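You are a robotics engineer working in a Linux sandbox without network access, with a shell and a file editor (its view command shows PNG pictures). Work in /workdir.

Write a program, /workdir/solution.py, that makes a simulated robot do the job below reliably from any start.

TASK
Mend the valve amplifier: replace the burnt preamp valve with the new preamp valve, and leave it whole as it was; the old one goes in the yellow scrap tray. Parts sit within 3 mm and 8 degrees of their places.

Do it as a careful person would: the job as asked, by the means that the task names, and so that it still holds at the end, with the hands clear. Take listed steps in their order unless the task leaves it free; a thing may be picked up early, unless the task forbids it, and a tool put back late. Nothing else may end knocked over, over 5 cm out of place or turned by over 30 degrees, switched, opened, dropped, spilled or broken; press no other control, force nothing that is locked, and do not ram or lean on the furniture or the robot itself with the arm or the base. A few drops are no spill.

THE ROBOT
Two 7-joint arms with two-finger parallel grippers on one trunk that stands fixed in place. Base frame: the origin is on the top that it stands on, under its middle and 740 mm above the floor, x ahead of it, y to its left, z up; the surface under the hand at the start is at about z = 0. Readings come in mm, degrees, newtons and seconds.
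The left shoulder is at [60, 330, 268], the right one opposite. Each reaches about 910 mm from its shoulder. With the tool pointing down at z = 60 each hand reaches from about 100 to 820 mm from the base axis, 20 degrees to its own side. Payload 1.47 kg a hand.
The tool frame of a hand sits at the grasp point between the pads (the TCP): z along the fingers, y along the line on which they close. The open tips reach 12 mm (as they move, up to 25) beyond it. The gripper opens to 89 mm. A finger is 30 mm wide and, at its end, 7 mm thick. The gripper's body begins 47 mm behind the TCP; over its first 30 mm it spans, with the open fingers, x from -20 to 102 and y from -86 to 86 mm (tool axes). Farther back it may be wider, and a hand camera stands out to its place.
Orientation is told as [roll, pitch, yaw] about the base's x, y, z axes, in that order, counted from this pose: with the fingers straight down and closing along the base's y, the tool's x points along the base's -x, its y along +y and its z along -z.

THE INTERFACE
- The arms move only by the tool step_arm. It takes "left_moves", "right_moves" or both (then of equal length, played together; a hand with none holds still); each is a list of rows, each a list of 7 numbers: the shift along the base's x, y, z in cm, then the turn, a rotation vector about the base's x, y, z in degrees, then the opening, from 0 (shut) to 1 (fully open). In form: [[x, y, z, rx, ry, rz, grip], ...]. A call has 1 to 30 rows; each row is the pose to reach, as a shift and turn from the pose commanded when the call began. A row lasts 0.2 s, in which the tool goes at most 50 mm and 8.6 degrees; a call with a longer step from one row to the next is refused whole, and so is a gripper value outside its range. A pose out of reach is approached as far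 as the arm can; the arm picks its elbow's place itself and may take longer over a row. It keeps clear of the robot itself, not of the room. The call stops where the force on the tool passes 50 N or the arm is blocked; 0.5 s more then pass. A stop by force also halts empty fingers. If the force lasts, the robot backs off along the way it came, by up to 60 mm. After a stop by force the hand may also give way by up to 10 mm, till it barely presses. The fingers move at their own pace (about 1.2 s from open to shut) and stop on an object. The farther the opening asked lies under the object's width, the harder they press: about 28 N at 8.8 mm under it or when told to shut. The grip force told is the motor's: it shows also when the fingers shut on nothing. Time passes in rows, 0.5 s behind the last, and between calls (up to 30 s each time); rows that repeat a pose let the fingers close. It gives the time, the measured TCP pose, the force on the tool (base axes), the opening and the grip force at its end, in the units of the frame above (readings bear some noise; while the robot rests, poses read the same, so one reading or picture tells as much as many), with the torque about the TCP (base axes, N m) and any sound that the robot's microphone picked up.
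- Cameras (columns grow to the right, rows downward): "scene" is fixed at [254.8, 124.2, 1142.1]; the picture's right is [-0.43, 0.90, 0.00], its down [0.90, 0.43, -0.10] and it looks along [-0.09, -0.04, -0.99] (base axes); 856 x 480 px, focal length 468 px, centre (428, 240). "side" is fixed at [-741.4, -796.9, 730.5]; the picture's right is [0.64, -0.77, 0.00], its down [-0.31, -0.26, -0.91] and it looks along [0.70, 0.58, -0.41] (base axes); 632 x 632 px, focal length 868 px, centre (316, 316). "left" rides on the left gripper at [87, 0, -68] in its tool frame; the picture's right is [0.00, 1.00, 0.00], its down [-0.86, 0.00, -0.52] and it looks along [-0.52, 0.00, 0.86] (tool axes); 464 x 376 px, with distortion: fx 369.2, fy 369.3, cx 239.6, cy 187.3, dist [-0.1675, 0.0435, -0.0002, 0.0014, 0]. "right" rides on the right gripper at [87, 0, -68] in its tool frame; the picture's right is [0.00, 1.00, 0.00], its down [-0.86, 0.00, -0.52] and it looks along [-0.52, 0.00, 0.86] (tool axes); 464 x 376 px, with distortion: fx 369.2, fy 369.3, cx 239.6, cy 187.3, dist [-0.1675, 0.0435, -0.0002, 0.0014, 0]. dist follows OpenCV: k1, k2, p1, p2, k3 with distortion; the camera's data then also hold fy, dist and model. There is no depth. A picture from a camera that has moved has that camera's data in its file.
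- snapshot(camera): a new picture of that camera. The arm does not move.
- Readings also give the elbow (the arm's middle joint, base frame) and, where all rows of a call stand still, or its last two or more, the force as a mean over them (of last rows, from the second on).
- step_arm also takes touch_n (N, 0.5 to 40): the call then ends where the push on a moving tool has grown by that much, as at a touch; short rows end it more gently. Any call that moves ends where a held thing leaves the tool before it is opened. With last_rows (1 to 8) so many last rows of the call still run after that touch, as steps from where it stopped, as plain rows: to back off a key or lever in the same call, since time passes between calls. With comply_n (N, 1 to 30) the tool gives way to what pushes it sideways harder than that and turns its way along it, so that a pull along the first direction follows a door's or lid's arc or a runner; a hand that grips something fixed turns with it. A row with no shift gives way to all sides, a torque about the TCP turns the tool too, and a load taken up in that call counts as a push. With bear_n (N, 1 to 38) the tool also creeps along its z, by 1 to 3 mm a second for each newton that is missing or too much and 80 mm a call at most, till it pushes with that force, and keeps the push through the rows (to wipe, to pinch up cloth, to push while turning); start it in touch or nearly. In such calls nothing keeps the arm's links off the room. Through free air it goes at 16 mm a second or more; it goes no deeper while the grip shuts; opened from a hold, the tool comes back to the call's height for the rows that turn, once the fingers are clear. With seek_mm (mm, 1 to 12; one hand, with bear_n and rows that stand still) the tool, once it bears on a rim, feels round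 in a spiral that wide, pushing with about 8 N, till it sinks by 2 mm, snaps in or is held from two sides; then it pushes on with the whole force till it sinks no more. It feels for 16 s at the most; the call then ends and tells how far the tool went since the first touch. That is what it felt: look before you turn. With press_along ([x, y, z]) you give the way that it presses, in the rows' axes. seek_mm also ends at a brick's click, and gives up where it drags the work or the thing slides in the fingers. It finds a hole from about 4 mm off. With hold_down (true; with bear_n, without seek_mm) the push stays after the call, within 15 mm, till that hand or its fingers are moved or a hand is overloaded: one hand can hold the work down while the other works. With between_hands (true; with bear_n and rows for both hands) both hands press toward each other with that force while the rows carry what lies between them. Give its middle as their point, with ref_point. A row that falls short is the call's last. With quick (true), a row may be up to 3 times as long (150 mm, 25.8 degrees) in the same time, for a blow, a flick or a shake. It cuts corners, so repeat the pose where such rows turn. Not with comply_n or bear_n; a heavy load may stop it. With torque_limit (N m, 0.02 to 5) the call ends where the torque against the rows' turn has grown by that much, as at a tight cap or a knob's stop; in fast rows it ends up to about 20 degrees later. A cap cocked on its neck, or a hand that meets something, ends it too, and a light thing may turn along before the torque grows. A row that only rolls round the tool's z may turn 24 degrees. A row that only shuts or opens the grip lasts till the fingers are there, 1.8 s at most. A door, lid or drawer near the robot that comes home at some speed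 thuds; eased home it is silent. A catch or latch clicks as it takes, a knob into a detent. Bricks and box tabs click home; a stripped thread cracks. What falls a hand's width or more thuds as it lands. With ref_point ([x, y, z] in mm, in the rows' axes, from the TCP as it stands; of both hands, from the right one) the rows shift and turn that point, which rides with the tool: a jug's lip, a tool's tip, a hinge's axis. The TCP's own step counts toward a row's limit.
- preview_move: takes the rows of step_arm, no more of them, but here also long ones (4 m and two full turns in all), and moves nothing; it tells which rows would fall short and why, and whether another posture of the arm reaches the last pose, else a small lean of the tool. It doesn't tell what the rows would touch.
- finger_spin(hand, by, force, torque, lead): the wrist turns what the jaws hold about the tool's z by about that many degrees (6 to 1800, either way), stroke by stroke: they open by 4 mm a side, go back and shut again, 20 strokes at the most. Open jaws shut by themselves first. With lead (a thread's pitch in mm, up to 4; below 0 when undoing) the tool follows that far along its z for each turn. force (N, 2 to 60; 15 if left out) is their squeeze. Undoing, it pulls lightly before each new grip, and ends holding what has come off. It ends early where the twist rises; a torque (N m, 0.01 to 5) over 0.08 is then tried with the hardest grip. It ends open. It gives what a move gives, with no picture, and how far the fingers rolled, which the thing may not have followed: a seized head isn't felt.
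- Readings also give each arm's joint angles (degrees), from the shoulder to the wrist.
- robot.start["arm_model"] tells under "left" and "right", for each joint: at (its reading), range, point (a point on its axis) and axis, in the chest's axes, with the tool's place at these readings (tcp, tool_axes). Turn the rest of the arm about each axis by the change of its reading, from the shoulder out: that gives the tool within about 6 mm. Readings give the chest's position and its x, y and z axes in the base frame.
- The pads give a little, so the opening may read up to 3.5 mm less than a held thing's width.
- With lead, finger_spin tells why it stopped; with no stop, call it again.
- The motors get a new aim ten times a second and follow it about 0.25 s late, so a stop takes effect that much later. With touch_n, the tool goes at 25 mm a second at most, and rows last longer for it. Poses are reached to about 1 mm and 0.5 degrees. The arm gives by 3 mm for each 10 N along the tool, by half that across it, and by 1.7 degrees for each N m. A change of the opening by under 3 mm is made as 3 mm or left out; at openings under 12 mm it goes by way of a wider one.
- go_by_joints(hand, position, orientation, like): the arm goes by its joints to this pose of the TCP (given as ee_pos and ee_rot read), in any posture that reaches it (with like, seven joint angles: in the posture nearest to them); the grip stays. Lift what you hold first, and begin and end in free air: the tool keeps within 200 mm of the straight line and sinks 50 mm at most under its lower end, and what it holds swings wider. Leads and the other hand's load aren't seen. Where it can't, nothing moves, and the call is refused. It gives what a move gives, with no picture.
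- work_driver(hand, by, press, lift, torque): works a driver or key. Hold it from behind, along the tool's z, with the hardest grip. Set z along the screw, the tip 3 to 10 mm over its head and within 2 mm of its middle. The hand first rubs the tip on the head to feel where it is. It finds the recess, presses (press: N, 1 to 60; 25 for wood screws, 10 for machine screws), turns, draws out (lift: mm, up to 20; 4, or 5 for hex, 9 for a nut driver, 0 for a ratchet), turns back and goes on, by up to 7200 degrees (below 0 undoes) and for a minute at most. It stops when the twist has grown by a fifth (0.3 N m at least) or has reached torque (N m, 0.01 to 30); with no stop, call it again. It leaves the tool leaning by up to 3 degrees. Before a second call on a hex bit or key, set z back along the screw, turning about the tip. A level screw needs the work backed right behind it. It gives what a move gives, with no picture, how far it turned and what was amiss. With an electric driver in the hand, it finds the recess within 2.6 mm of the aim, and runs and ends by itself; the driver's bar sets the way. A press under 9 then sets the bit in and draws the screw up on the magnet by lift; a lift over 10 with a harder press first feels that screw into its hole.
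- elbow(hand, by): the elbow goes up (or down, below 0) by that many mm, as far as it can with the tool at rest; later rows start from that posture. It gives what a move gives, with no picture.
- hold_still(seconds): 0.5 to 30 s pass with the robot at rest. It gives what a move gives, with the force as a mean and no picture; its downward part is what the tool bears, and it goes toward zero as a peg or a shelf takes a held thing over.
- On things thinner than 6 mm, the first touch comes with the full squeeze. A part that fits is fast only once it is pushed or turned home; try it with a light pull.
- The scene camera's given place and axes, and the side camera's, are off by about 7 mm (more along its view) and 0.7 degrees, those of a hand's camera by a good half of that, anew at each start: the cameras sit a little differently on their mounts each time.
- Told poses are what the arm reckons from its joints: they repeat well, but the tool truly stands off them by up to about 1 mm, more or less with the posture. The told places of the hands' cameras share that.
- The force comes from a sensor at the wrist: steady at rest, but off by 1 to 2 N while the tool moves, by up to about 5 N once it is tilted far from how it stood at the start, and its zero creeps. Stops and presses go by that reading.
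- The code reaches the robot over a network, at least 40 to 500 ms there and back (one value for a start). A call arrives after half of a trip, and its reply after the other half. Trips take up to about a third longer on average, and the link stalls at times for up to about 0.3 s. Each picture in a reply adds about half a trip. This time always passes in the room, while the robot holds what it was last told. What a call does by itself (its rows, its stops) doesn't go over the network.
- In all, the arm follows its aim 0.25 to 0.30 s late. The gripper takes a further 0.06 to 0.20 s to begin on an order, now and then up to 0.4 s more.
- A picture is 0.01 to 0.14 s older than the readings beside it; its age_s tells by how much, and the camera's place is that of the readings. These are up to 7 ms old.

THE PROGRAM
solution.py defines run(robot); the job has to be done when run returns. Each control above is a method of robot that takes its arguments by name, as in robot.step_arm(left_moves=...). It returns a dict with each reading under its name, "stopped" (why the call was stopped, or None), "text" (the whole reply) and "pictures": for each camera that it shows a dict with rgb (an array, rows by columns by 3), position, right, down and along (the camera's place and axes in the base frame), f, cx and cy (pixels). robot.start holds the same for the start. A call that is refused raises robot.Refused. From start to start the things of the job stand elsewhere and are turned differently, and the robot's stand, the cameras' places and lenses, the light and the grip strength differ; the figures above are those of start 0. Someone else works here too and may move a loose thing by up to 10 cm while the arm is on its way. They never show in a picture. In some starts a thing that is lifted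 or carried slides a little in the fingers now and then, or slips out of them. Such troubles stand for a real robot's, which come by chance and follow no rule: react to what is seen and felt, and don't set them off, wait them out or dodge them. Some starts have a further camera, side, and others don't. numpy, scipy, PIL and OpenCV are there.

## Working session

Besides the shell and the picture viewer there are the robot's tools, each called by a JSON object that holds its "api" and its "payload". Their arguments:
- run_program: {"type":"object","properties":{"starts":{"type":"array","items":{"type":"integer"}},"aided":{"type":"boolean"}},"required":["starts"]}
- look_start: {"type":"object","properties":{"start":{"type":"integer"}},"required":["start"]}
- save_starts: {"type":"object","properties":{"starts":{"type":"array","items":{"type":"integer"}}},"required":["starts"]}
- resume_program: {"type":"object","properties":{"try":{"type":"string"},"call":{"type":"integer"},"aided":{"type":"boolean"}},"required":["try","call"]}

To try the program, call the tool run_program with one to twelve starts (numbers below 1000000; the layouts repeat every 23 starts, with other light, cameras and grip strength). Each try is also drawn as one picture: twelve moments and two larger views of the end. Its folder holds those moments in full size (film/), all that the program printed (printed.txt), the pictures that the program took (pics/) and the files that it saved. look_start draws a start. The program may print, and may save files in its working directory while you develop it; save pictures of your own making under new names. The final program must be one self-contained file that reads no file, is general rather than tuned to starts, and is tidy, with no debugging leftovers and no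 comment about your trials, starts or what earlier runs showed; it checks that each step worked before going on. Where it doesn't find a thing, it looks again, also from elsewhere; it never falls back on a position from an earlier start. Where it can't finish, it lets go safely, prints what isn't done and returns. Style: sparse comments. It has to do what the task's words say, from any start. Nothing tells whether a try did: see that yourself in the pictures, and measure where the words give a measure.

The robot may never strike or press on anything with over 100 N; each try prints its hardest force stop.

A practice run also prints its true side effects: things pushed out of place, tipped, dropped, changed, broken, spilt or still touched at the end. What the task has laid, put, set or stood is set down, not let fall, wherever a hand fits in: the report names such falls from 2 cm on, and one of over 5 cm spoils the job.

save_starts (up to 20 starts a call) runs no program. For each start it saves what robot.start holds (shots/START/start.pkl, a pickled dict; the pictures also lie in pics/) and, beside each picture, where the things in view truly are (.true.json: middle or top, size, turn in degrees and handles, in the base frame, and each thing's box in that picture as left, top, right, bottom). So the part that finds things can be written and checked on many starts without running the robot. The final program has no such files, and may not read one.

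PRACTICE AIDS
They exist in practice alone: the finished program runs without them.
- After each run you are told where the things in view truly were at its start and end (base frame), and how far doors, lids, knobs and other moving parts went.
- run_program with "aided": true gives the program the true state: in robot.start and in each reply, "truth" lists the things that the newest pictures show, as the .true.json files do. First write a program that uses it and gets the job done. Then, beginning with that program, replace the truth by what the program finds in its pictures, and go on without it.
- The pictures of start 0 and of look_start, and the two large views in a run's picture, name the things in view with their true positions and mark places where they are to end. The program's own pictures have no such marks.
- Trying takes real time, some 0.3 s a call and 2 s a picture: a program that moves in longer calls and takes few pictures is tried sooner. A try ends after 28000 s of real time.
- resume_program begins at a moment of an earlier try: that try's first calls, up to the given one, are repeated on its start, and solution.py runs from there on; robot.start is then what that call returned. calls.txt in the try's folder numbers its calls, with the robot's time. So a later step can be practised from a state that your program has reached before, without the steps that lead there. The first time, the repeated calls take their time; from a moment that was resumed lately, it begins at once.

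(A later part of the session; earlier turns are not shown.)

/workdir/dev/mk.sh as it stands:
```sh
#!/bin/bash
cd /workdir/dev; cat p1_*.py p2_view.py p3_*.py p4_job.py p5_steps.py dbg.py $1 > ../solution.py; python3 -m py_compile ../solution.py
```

```bash
cd /workdir/dev; cat p4_job.py
```

```text
class Worker:
    """The left arm with its camera: looking, travelling, picking up and setting down."""

    def __init__(self, robot):
        self.robot, self.room = robot, Room()
        self.arm, self.other = Arm(robot, 'left'), Arm(robot, 'right')
        picture, arm, room = robot.start['pictures']['left'], self.arm, self.room
        self.told = arm.rot.T @ (picture['position'] - arm.pos), arm.rot.T @ camera_axes(picture)
        self.mount, self.grey, self.floor = self.told, 0., 300
        self.held = self.in_hand = None
        columns = [room.disc(foot - [back, 0, 0], 63 - back / 3, 900)
                   for foot, back in product((arm.shoulder, self.other.shoulder), (0, 45))]
        room.put('robot', *columns, room.disc(np.zeros(3), 46, 45), room.block(Pose([-9, 0, 0]), (81, 25), 100),
                 room.block(Pose([-100, 0, 0]), (90, 25), 900))

    def take(self):
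        picture = self.robot.snapshot(camera='left')['pictures']['left']
        return picture, self.arm.pos, camera_axes(picture) @ self.told[1].T

    def view(self):
        return View(*self.take(), self.mount, self.arm.width, self.grey)

    def hull(self, opening, margin):
        """Points on the hand in tool axes; its body gets a wider margin than the fingers."""
        return np.concatenate([box_points(low - margin - 3 * (i > 5), high + margin + 3 * (i > 5), 9 if i < 6 else 18)
                               for i, (low, high) in enumerate(hand_boxes(opening))])

    def forearm_lift(self, p, T):
        points = self.arm.forearm(p, T)
        heights = self.room.at(points)
        return (heights * (heights < TALL) - points[:, 2]).max()

    def fits(self, p, T, hull, room, wrist_range=160):
        return (p[0] > room.EDGE and self.arm.may_reach(p, T, wrist_range)
                and room.depth(p + hull @ T.T) < 0 and self.forearm_lift(p, T) < 0)

    def routes(self, p, T):
        """Rows to a pose that pass over the things on the table and round the robot's own columns."""
        arm, held = self.arm, self.held
        hull = self.hull(held.span if held else arm.grip, 10)
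        if held:
            hull = np.r_[hull, self.in_hand(held.points(9, 10))]
        poses = [(arm.p, arm.T)] + arm.path(arm.p, arm.T, p, T, np.clip(np.linalg.norm(p - arm.p) / 24, .1, 8), 2.5)
        share = np.linspace(0, 1, len(poses))
        floor, sag = (held.FLOOR, 14) if held else (self.floor, 0)
        floor *= np.linalg.norm((p - arm.p)[:2]) > 50
        wide, tracks = self.room.widened(6), []
        for bow in ((0, 0), (45, 0), (90, 0), (140, 0), (0, 45), (0, 110), (0, -45), (60, 60), (60, -60), (-40, 0)):
            track = np.array([q for q, _ in poses]) + np.sin(np.pi * share)[:, None] * [*bow, 0]
            points = np.array([q + hull @ R.T for q, (_, R) in zip(track, poses)])
            heights = self.room.at(points)
            lift = np.maximum((np.maximum(heights * (heights < TALL) + sag, floor) - points[..., 2]).max(1), 0)
            lift = np.maximum(lift, [self.forearm_lift(q, R) for q, (_, R) in zip(track, poses)])
            crowded = (heights > TALL).sum() / 3 + (wide.at(points) > TALL).sum() / 15
            tracks.append((crowded + np.hypot(*bow) / 4 + lift.max(), track, lift))
        for _, track, lift in sorted(tracks, key=itemgetter(0))[:3]:
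            away = abs(np.arange(len(poses)) - np.arange(len(poses))[:, None])
            track[:, 2] = (track[:, 2] + lift - 8 * np.maximum(away - 2, 0)).max(1)
            fine = [(q, R) for q, (_, R) in zip(track, poses)]
            fine = arm.path(arm.p, arm.T, *fine[0], 8, 2.5) + fine + arm.path(*fine[-1], p, T, 8, 2.5)
            yield thin_out([(arm.p, arm.T)] + fine, 44) + [(p, T)] * 2

    def travel(self, p, T, then=None):
        """Goes to a pose if there is a way, and if the place then is in reach from there."""
        self.arm.raise_elbow()
        for rows in self.routes(np.array(p, float), T):
            if self.arm.reaches(rows + ([] if then is None else [(then, T)])):
                check(self.arm.follow(rows), 'the arm was stopped on its way')
                return True
        return False

    def aim(self, target, yaw, distance, pitch=0.):
        T = tool(yaw, pitch)
        return target - T @ (self.mount[0] + distance * self.mount[1][:, 2]), T

    def look_round(self, target, distance, count=3):
        """Views of a point from sides as different as the room allows."""
        arm, room, hull, options = self.arm, self.room, self.hull(self.arm.grip, 10), []
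        ring = circle(target, UP, 6, 4)
        ring[:, 2] = np.maximum(ring[:, 2], np.minimum(room.at(ring), target[2] + 35))
        for side in range(0, 360, 15):
            for farther, skew, slant in product((0, 45, 100), (0, 35, -35), (30, 21, 40)):
                eye, T = target + spin([0, 0, side]) @ spin([0, -slant, 0]) @ UP * (distance + farther), tool(side + skew)
                p = eye - T @ self.mount[0]
                if self.fits(p, T, hull, room, 150) and room.in_sight(eye, ring).all():
                    options.append((arm.wrist_angle(p, T) - skew, p, T))
                    break
        if not options:
            return []
        angles = np.array([option[0] for option in options])
        span = min(np.ptp(angles), 85 * (count - 1))
        now = arm.wrist_angle(arm.p, arm.T)
        middle = np.clip(now, angles.min() + span / 2, angles.max() - span / 2)
        views, used = [], []
        for wanted in middle + np.linspace(-.5, .5, count) * span * (1 if now < middle else -1):
            for _ in range(min(8, len(options))):
                options.sort(key=lambda option: abs(option[0] - wanted) + sum(abs(option[0] - a) < 35 for a in used) * 150)
                angle, p, T = options.pop(0)
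                if self.travel(p, T):
                    views.append(self.view())
                    used.append(angle)
                    break
        return views

    def places_round(self, point):
        """Where to look for a thing last known at a point: there, and then farther and farther afield."""
        places = [np.array([x, y, 25.]) for x, y in product((40, 250, 460), (-420, -210, 0, 210, 420, 630))]
        places = [place for place in places if np.linalg.norm(place - point) > 90 and self.room.at(place) < TALL]
        return [point] + sorted(places, key=lambda place: np.linalg.norm(place - point))[:7]

    def leads(self, rod):
        """Points that are worth a close look for a rod."""
        if not rod.lost:
            yield rod.middle(), []
        for place in self.places_round(rod.middle()):
            self.room.put(rod.name)
            log('TAG', rod.name, 'far')
            views, tried = self.look_round(place, 340), []
            if not views:
                continue
            finder = Finder(rod, views, self.room, place)
            for guess, score in zip(*finder.search(190)):
                if score > -3 and len(tried) < 2 and all(np.linalg.norm(guess[:2] - other) > 40 for other in tried):
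                    tried.append(guess[:2])
                    log('lead', guess, score)
                    rod.pose = finder.pose(guess)
                    self.room.stamp(rod)
                    yield rod.middle(), views

    def locate_rod(self, rod, count):
        best, rod.marked = (-3, rod.pose, None), False
        self.arm.move(grip=rod.width + 30)
        for doubts, (point, far) in enumerate(self.leads(rod)):
            log('TAG', rod.name, 'near')
            views = self.look_round(point, 210, count)
            if not views:
                continue
            guesses, scores = Finder(rod, views + far, self.room, point).search(45)
            finder = Finder(rod, views, self.room, point)
            guesses, scores = finder.refine(guesses[:1].repeat(6, 0), 4, 1.)
            log('found', guesses[0], scores[0])
            best = max(best, (scores[0], finder.pose(guesses[0]), views), key=itemgetter(0))
            if best[0] > max(-.8 - doubts, -2.5):
                break
        _, rod.pose, views = best
        rod.lost = not views
        self.room.put(rod.name)
        check(views, f'the {rod.name} is nowhere to be seen')
        self.room.stamp(rod)
        return views

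    def reach_for(self, part):
        """Brings the open hand over the best grip that the room allows, and returns its place."""
        arm, room, tried = self.arm, self.room.without(part), []
        wide, now, grasps, options = room.widened(1), arm.wrist_angle(arm.p, arm.T), part.grasps(), []
        tiers = (18, 1.5, 0), (11, 1.5, 30), (8, 0, 120)
        for span, (play, margin, surcharge) in product({grasp[1] for grasp in grasps}, tiers):
            hull = self.hull(span + play, margin)
            for cost, width, p, T in grasps:
                if width == span and self.fits(p, T, hull, room, 178):
                    wrist, tight = arm.wrist_angle(p, T), wide.depth(p + hull @ T.T) > 0
                    cost += surcharge + abs(wrist - now) / 400 + 50 * (abs(wrist) > 165) + 60 * tight
                    options.append((cost, span, span + play, p, T))
        for _, part.span, opening, p, T in sorted(options, key=itemgetter(0)):
            if len(tried) < 30 and (opening, id(T)) not in tried:
                tried.append((opening, id(T)))
                if opening != arm.grip:
                    arm.move(grip=opening)
                if self.travel(p + HOVER * UP, T, then=p):
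                    log('grasp', _, opening, p, rotvec(T @ DOWN))
                    return p
        raise Trouble(f'the {part.name} is out of reach')

    def take_hold(self, part, p, T):
        arm = self.arm
        arm.move(p + HOVER * UP, T, rest=1)
        arm.move(p, step=5, rest=1, touch_n=4)
        check(np.linalg.norm(arm.pos - p) < 4, f'the fingers met something over the {part.name}')
        arm.move(grip=0)
        check(abs(arm.width - part.span) < 3, f'the fingers missed the {part.name}')

    def carry(self, part, height):
        arm = self.arm
        self.held, self.in_hand = part, Pose(arm.pos, arm.T).inverse() @ part.pose
        self.room.put(part.name)
        check(arm.follow([(arm.p + UP * z, arm.T) for z in np.r_[2:16:2, 20:height:8, height]]),
              f'the {part.name} did not come up')

    def follow_held(self):
        self.held.pose = Pose(self.arm.pos, self.arm.T) @ self.in_hand

    def gauge(self, view):
        """Measures again how the held part sits in the fingers."""
        part, hand = self.held, Pose(self.arm.pos, self.arm.T)
        self.follow_held()
        pivot = Pose(part.pose([0, 0, part.length]), hand.R)
        unmoved = part.refit([view], np.divide(part.CARRIED, 6), pivot, (3, 2))[1]
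        pose, share = max((part.refit([view], part.CARRIED, pivot, reaches) for reaches in (NEAR, FAR)), key=itemgetter(1))
        check(share > .35, f'the {part.name} is askew in the fingers')
        slid = pose.gap(part.pose) > 3.5 or np.linalg.norm(rotvec(pose.R @ part.pose.R.T)) > 2
        if isinstance(part, Valve) or (slid and share > unmoved + .1):
            self.in_hand = hand.inverse() @ pose

    def pose_for(self, pose):
        """The tool pose that brings the held part to a pose."""
        hand = pose @ self.in_hand.inverse()
        return hand.p, hand.R

    def let_go(self):
        arm, part = self.arm, self.held
        self.follow_held()
        arm.move(grip=part.span + 14)
        self.held, part.lost = None, False
        self.room.stamp(part)
        above = part.pose(part.points(99))[:, 2].max() - arm.p[2] + 36
        arm.move(arm.p + UP * max(above, HOVER), step=12, rest=1)

    def lower(self, p, force, play=8):
        """Goes down until the held part touches; tells how far that was above the expected height."""
        arm = self.arm
        arm.move(p - UP * play, step=3, touch_n=force)
        check(arm.width > self.held.span - 3, f'the {self.held.name} slipped out')
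        return arm.pos[2] - p[2] if 'changed by as much' in arm.text else -np.inf

    def free_spots(self, half, near):
        """Places on the bare table for a rectangle in line with a pose, the nearest to it first."""
        room = self.room
        taken = ~room.bare | (room.top > 0)
        n = int(np.hypot(*half) / room.CELL) + 1
        offsets = room.CELL * np.moveaxis(np.mgrid[-n:n + 1, -n:n + 1], 0, -1)
        inside = np.float32((abs(offsets @ near.R[:2, :2]) <= half).all(-1))
        blocked = cv2.filter2D(np.float32(taken), -1, inside)
        elbow_room = ndimage.distance_transform_edt(room.top < 40) * room.CELL
        reach = np.linalg.norm(room.xy - self.arm.shoulder[:2], axis=-1)
        cost = np.linalg.norm(room.xy - near.p[:2], axis=-1) + 4 * np.maximum(95 - elbow_room, 0) + 5 * blocked
        cost += 2 * np.maximum(280 - reach, 0) + 1e3 * ((reach < 215) | (reach > 700) | (room.xy[..., 0] < 100))
        for _ in range(10):
            spot = room.xy.reshape(-1, 2)[cost.argmin()]
            yield Pose(np.r_[spot, 0], near.R)
            cost[np.linalg.norm(room.xy - spot, axis=-1) < 50] = 1e6

    def ways_down(self, hull, stand):
        """Tool poses that put the held part on the origin, turned every way: one list for standing, one for lying."""
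        part = self.held
        if not isinstance(part, Rod):
            return [[self.in_hand.inverse()]]
        x, _, z = self.in_hand.R[:, 2]
        lean, ways = np.degrees(np.arctan2(x, -z)), []
        pitches = [lean, lean - 90 * np.sign(lean)] if part.span == part.width else [0]
        for pitch in pitches if stand else sorted(pitches, key=abs):
            R = tool(0, pitch) @ self.in_hand.R
            lying = R[2, 2] < .7
            hand = Pose(UP * lying * part.width / 2 - R[:, 2] * [1, 1, 0] * part.length / 2, R) @ self.in_hand.inverse()
            hand.p[2] += lying * np.clip(.5 - hand(hull)[:, 2].min(), 0, 14)
            ways.append([Pose().moved(0, 0, 0, yaw) @ hand for yaw in range(0, 360, 15) if abs(pitch) < 72])
        return ways

    def set_down(self, spots, stand=True):
        arm, part, wide = self.arm, self.held, self.room.widened(8)
        hull, now = self.hull(part.span + 14, 1), arm.wrist_angle(arm.p, arm.T)
        for hands, spot in product(self.ways_down(hull, stand), spots):
            options = []
            for p, T in (((spot @ hand).p, (spot @ hand).R) for hand in hands):
                wrist, steep = arm.wrist_angle(p, T), T[2, 2] > -.85
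                # A steeply tilted hand has to point across the arm, or the elbow swings out.
                if self.fits(p, T, hull, self.room) and not (steep and (abs(wrist) < 80 or wide.depth(arm.forearm(p, T)) > 0)):
                    options.append((abs(abs(wrist) - 115) if steep else abs(wrist - now) + abs(wrist) / 2, steep, p, T))
            for _, steep, p, T in sorted(options, key=itemgetter(0))[:5]:
                if steep and not (self.travel(p + UP * 230, tool(swing_twist(T)[1])) and self.travel(p + UP * 200, T, then=p)):
                    continue
                if self.travel(p + UP * 26, T, then=p):
                    slid = self.lower(p, 2)
                    if -10 < slid < 26:
                        self.in_hand = Pose(-UP @ T * max(slid - 2, 0)) @ self.in_hand
                        return self.let_go()
                    arm.move(p + UP * HOVER)
                    break
        raise Trouble(f'there is no place for the {part.name}')
```

```bash
cd /workdir/dev; cat p5_steps.py
```

```text
class Job(Worker):
    def __init__(self, robot):
        super().__init__(robot)
        self.amp, self.socket, self.cage, self.shield = Amplifier(), Socket(), Cage(), Shield()
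        self.old, self.new = Valve('burnt valve'), Valve('new valve')
        self.tray, self.shots, self.troubled = None, [], False

    def survey(self):
        arm, shift = self.arm, 15 * len(self.shots)
        if not self.shots:
            for q in np.array([[100., -30, -100, 95, 0, 70, -90], [150, -10, -168, 80, 0, 75, -90]]):
                self.other.by_joints(*self.other.forward(q)[:2], q)
        arm.move(arm.p + UP * max(400 - arm.p[2], 0), grip=OPEN)
        log('TAG', 'survey')
        for x, y in ((230, 470), (230, 100), (210, -200)):
            p, T = self.aim(np.array([x + shift, y, 0.]), 180 - shift / 2, 560, 20)
            q = arm.posture(p, T)
            if (q is not None and arm.by_joints(p, T, q)) or self.travel(p, T):
                self.shots.append(self.take())
        check(self.shots, 'the table is out of view')
        pictures = [shot[0] for shot in self.shots]
        self.mount = measure_mount(pictures, self.told)
        self.grey = np.median([light_and_hue(picture['rgb'])[1] for picture in pictures], (0, 1, 2))
        far = self.map_table()
        log('TAG', 'cage round')
        self.align(far, self.look_round(self.cage.pose([0, 0, self.cage.ROOF]), 220))
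        self.map_table()

    def align(self, far, near):
        """Fits the amplifier's place and the camera's tilt, which the fingers show only roughly, to all views at once."""
        place = lambda x: self.amp.pose.moved(x[0], x[1], 0, x[2])

        def outline(x, view):
            hand = Pose(view.p, view.T)
            curves = self.cage.outline(place(x).moved(0, 0, DECK), view) + self.amp.outline(place(x), view) * (view in far)
            return [((hand @ Pose(R=spin(-x[3:])) @ hand.inverse())(points), colour) for points, colour in curves]

        x, share = fit(far + near, outline, np.zeros(6), [5, 5, 2, .5, .5, .5], WIDE)
        log('align', x, place(x).p, share)
        check(near and share > .45, 'the cage is not to be seen on the amplifier')
        self.mount = [spin(x[3:]) @ told for told in self.mount]
        self.place_amp(place(x))

    def map_table(self):
        room, views = self.room, [View(*shot, self.mount, OPEN, self.grey) for shot in self.shots]
        check(self.find_amp(views), 'the amplifier is not to be seen')
        check(self.find_tray(views), 'the scrap tray is not to be seen')
        score, board = room.match(views, 'green', 12, (44, 39))
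        log('board', score, board.p)
        if score > .3:
            room.put('board', room.block(board, (50, 45), 12), room.disc(board.p, 20, 21))
        self.new.pose, self.new.lost = board if score > .3 else self.amp.pose.moved(0, -220), True
        self.cage.pose = self.amp.pose.moved(0, 0, DECK)
        room.stamp(self.cage)
        room.scan(views)
        self.floor = Part.FLOOR
        return views

    def find_amp(self, views):
        amp, fits = Amplifier(), []
        score, chassis = self.room.match(views, 'red', 50, (72, 142))
        for turn in (0, 180):
            amp.pose = chassis.moved(0, 0, 0, turn).moved(-amp.BACK, 0)
            fits.append(amp.refit(views, [10, 10, .01, .01, .01, 4], reaches=(12, 8, 5, 3, 2)))
        pose, share = max(fits, key=itemgetter(1))
        log('amp', score, pose.p, share)
        if score > .3 and share > .3 and pose.gap(self.amp.pose) > 8:
            self.place_amp(pose)
        return score > .3 and share > .3

    def place_amp(self, pose):
        self.amp.pose, self.socket.pose = pose, pose.moved(0, self.amp.SOCKET, DECK)
        self.room.put('amplifier', *self.amp.heights(self.room))

    def find_tray(self, views):
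        room = self.room
        score, tray = room.match(views, 'yellow', 18, (65, 50))
        log('tray', score, tray.p, bearing(tray.R[:, 0]))
        if score > .6:
            self.tray = tray
            room.put('tray', room.block(tray, (66, 51), 26) - room.block(tray, (55, 40), 22))
        return score > .6

    def locate_tray(self):
        for i, place in enumerate([self.tray.p] + self.places_round(self.tray.p)):
            log('TAG', 'tray')
            views = self.look_round(place, 360 if i else 270, 1 if self.held else 2)
            if views and self.find_tray(views):
                return views
        raise Trouble('the scrap tray is nowhere to be seen')

    def locate_cage(self):
        cage, room, last = self.cage, self.room, self.cage.pose
        for place in self.places_round(cage.middle())[:4]:
            log('TAG', 'cage far')
            views = self.look_round(place * [1, 1, 0] + UP * 110, 380)
            for level in (0, DECK) * bool(views):
                within = np.linalg.norm(room.xy - place[:2], axis=-1) < 200
                score, handle = room.match(views, 'wood', level + 104, (8, 26), within)
                cage.pose = handle.moved(0, 0, level, 180 * (handle.R[:, 0] @ last.R[:, 0] < 0))
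                cage.pose, share = cage.refit(views, [6, 6, .1, .01, .01, 8], reaches=(14, 10, 7, 4, 2, 2))
                if score > .3 and share > .4:
                    cage.lost = False
                    return room.stamp(cage)
        cage.pose = last
        raise Trouble('the cage is not to be seen standing anywhere')

    def locate(self, part):
        if part is self.cage:
            return self.locate_cage()
        views = self.locate_rod(part, 4 if part is self.new else 3)
        if part is self.new and part.upright():
            part.find_stripe(views, self.room.without(part))

    def in_socket(self, part):
        return isinstance(part, Rod) and part.upright() and part.pose.gap(self.socket.pose) < 8

    def approach(self, part):
        """Brings the open hand over a part, and returns the place where it is to grip."""
        if not self.in_socket(part):
            return self.reach_for(part)
        p, part.span = self.socket.pose([0, 0, part.GRIP + 2]), part.width
        self.arm.move(grip=part.width + 14)
        check(self.travel(p + HOVER * UP, self.socket.pose.R @ tool(0)), 'the socket is out of reach')
        return p

    def sight(self, part, view):
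        """How a part has shifted from where it was thought to be, or None if it isn't there."""
        if isinstance(part, Valve) and self.in_socket(part):
            return Pose() if self.sight_socket(view) else None
        if isinstance(part, Valve) or not part.upright():
            finder = Finder(part, [view], self.room, part.middle())
            guesses, scores = finder.refine(finder.guess(part.pose).repeat(6, 0), 4, 1.2)
            log('sight', finder.pose(guesses[0]).p - part.pose.p, scores[0])
            return Pose() if scores[0] > -6 else None
        pose, share = part.refit([view], part.RESTING, reaches=FAR)
        return pose @ part.pose.inverse() if share > .6 else None

    def sight_socket(self, view):
        pose, share = self.socket.refit([view], self.socket.RESTING, reaches=WIDE)
        if share > .5 and self.socket.empty:
            self.socket.pose = pose
        return share > .5 and pose.gap(self.socket.pose) < 3

    def pick(self, part):
        arm = self.arm
        for doubts in range(3):
            before = part.middle()
            if part.lost or (part is self.new and not self.in_socket(part)):
                self.locate(part)
            found_again = doubts and np.linalg.norm(part.middle() - before) < 3
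            p = self.approach(part)
            log('TAG', part.name, 'over')
            shift = self.sight(part, self.view()) or (found_again and Pose())
            if shift:
                part.pose = shift @ part.pose
                break
            self.lose(part)
        check(shift, f'the {part.name} is not where it was seen')
        part.lost, seated = True, self.in_socket(part)
        if seated and part is self.shield:
            self.socket.pose = Pose(part.pose.p, self.socket.pose.R)
        self.take_hold(part, shift(p), shift.R @ arm.T)
        self.settle(part)
        self.carry(part, 66 if seated else 100 if part is self.cage and part.pose.p[2] > 30 else 26)

    def lose(self, part):
        part.lost = True
        self.arm.move(self.arm.p + UP * 60)
        if part.pose.p[2] > DECK - 5:
            self.recheck_amp()

    def recheck_amp(self):
        log('TAG', 'amp')
        views = self.look_round(self.amp.pose([30, 0, DECK]), 450)
        check(views and self.find_amp(views), 'the amplifier is not to be seen')

    def settle(self, part):
        """Works out where the closed fingers have brought a part that still rests on its place."""
        hand = Pose(self.arm.pos, self.arm.T)
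        if isinstance(part, Rod) and part.span == part.width:
            local = hand.inverse() @ part.pose
            axis = unit(local.R[:, 2] * [1, 0, 1])
            part.pose = hand @ Pose(local([0, 0, 30]) * [1, 0, 1], spin(np.degrees(np.cross(local.R[:, 2], axis))) @ local.R)
            part.pose = part.pose.moved(0, 0, -30)
        part.marked = False
        if part is self.old or hand.R[:, 2] @ part.pose.R[:, 2] > -.998:
            return
        log('TAG', part.name, 'grip')
        view = self.view()
        if part is self.new and not part.find_stripe([view], Room()):
            return
        pose, share = part.refit([view], part.GRIPPED, Pose(part.pose([0, 0, part.length]), hand.R), WIDE)
        if share > .3:
            part.pose, part.marked = pose, share > .5

    def park(self):
        places = {self.cage: ((45, 123), (60, 400)), self.shield: ((30, 30), (120, 200))}
        half, near = places.get(self.held, ((40, 40), (150, -190)))
        if self.in_hand.R[2, 2] > -.9:
            half, near = (45, 45), (30, 630)
        self.set_down(self.free_spots(half, self.amp.pose.moved(*near)))

    def press_home(self, home, clear):
        """Lowers the held part from the height clear onto its home, pushes it in and lets go."""
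        arm, part, snaps = self.arm, self.held, self.arm.snaps
        p, T = self.pose_for(home)
        arm.move(p + UP * clear, T, step=8, rest=2)
        above = self.lower(p, 4)
        if above > 13:
            arm.move(rest=8, bear_n=6, seek_mm=3)
            above = self.lower(np.r_[arm.p[:2], p[2]], 4)
        check(abs(above) < 13, f'the {part.name} does not go onto its place')
        for more, options in ((0, {}), (3, {}), (6, {}), (6, {'seek_mm': 3})):
            arm.move(rest=9, bear_n=part.PUSH + more, **options)
            if arm.snaps > snaps or arm.stopped:
                break
        if not arm.stopped:
            arm.move(arm.p + UP * (part.PUSH + more) / 4, rest=1)
        check(arm.snaps > snaps, f'the {part.name} did not snap home')
        self.in_hand = Pose(arm.pos, arm.T).inverse() @ home
        self.let_go()
        log('TAG', part.name, 'home')
        view = self.view()
        if part is self.new:
            arm.move(T=self.socket.pose.R @ tool(0), rest=1)
            view = self.view()
            part.find_stripe([view], Room())
        pose, share = part.refit([view], part.SEATED)
        off = home.inverse() @ pose
        log('off', off.p, bearing(off.R[:, 0]), share)
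        close = abs(np.r_[off.p, bearing(off.R[:, 0])]) < [2, 2, 5 if part is self.new else 3, 5]
        check(share > .5 and close.all(), f'the {part.name} does not sit right')

    def take_cage_off(self):
        self.pick(self.cage)
        self.shield.pose = self.socket.pose.moved(0, 0, 0, 180)
        self.room.stamp(self.shield)
        self.park()

    def take_shield_off(self):
        self.old.pose = self.socket.pose.moved(0, 0, 2)
        self.room.stamp(self.old)
        self.pick(self.shield)
        self.park()

    def scrap_old_valve(self):
        old = self.old
        self.pick(old)
        self.socket.empty = True
        self.locate_tray()
        self.set_down([self.tray.moved(x, 0, 4) for x in (0, 25, -25)], stand=False)
        finder = Finder(old, self.locate_tray(), self.room, self.tray.p)
        guesses, scores = finder.search(85)
        log('found', guesses[0], scores[0])
        old.lost = True
        check(scores[0] > -2 and (abs(self.tray.inverse()(finder.pose(guesses[0])([0, 0, 27]))) < [60, 45, 40]).all(),
              'the burnt valve is not in the tray')

    def held_straight(self):
        return self.in_hand.R[2, 2] < -.995 and self.in_hand.p[2] > self.held.GRIP - 6

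    def keyed(self):
        """Whether the new valve is held straight, with its stripe toward the camera."""
        return self.held_straight() and self.new.marked and abs(bearing(self.in_hand.R[:, 0])) < 30

    def fit_new_valve(self):
        valve = self.new
        for _ in range(4):
            self.pick(valve)
            if self.keyed():
                break
            self.park()
        check(self.held, 'the new valve could not be taken with its stripe in view')
        home = lambda: self.socket.pose.moved(0, 0, 2, 180)
        check(self.travel(*self.pose_for(home().moved(0, 0, 42))), 'the socket is out of reach')
        log('TAG', 'socket')
        view = self.view()
        check(self.sight_socket(view), 'the socket is not where it was')
        self.follow_held()
        check(valve.find_stripe([view], Room()), 'the stripe has turned out of view')
        self.in_hand = Pose(self.arm.pos, self.arm.T).inverse() @ valve.pose
        self.gauge(view)
        check(self.keyed(), 'the new valve has turned in the fingers')
        self.press_home(home(), 16)
        self.socket.empty = False

    def put_shield_on(self):
        self.pick(self.shield)
        for _ in range(3):
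            if self.held_straight():
                break
            self.park()
            self.pick(self.shield)
        turn = bearing(DOWN @ self.in_hand.R[:, 0])
        home = self.socket.pose.moved(0, 0, 0, 180 if abs(turn) > 155 else turn)
        check(self.travel(*self.pose_for(home.moved(0, 0, 72))), 'the socket is out of reach')
        log('TAG', 'shield up')
        view = self.view()
        check(self.sight_socket(view), 'the socket is not where it was')
        self.gauge(view)
        self.press_home(home, 66)

    def put_cage_on(self):
        self.pick(self.cage)
        home = self.amp.pose.moved(0, 0, DECK)
        check(self.travel(*self.pose_for(home.moved(0, 0, 100))), 'the amplifier is out of reach')
        log('TAG', 'cage up')
        self.gauge(self.view())
        self.press_home(home, 90)

    def recover(self):
        """After trouble: notes where a dropped part should lie, sets a held one down, and frees the hand."""
        arm, part = self.arm, self.held
        if part and arm.width < part.span - 3:
            self.held, part.lost = None, True
            part.pose = Pose(arm.pos * [1, 1, 0], self.amp.pose.R)
        elif not part and arm.grip == 0:
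            arm.move(grip=arm.width + 14)
        if self.shield.lost and np.linalg.norm((self.shield.pose.p - self.socket.pose.p)[:2]) < 20:
            self.shield.pose, self.shield.lost = self.socket.pose.moved(0, 0, 0, 180), False
        arm.move(arm.p + UP * np.clip(260 - arm.p[2], 0, 100), step=10)
        if self.held:
            self.park()

    def attempt(self, step, tries=4):
        for _ in range(tries):
            try:
                if self.troubled:
                    self.recover()
                self.troubled = False
                step()
                return True
            except (Trouble, self.robot.Refused) as trouble:
                print(f'Trouble: {trouble}.')
                log('TROUBLE', trouble)
                self.troubled = True
        return False

    def withdraw(self):
        arm = self.arm
        if self.troubled:
            self.attempt(lambda: None, 2)
        if self.held:
            self.lower(arm.p * [1, 1, 0], 3)
            self.let_go()
        arm.move(arm.p + UP * max(320 - arm.p[2], 0))


def run(robot):
    robot = Spy(robot)
    job = Job(robot)
    log_job(job)
    steps = [(job.survey, 'find the amplifier'), (job.take_cage_off, 'take the cage off'),
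             (job.take_shield_off, 'take the shield off'), (job.scrap_old_valve, 'put the burnt valve in the scrap tray'),
             (job.fit_new_valve, 'fit the new valve'), (job.put_shield_on, 'put the shield back'),
             (job.put_cage_on, 'put the cage back')]
    while steps and job.attempt(steps[0][0]):
        steps.pop(0)
    job.withdraw()
    print('Not done: ' + ', '.join(words for _, words in steps) + '.' if steps else 'The amplifier is mended.')
```

```bash
cd /workdir/dev; ./mk.sh ""; wc -l ../solution.py; cat res.sh
```

```text
1453 ../solution.py
#!/bin/sh
cd /workdir/runs
for d in $1_*; do echo "$d $(tail -1 $d/printed.txt) | slips $(grep -c 'left the tool' $d/log.txt) | leant $(grep -c leant $d/log.txt) | $(grep TROUBLE $d/log.txt | cut -d'|' -f1 | cut -c9- | tr '\n' ';')"; done
```

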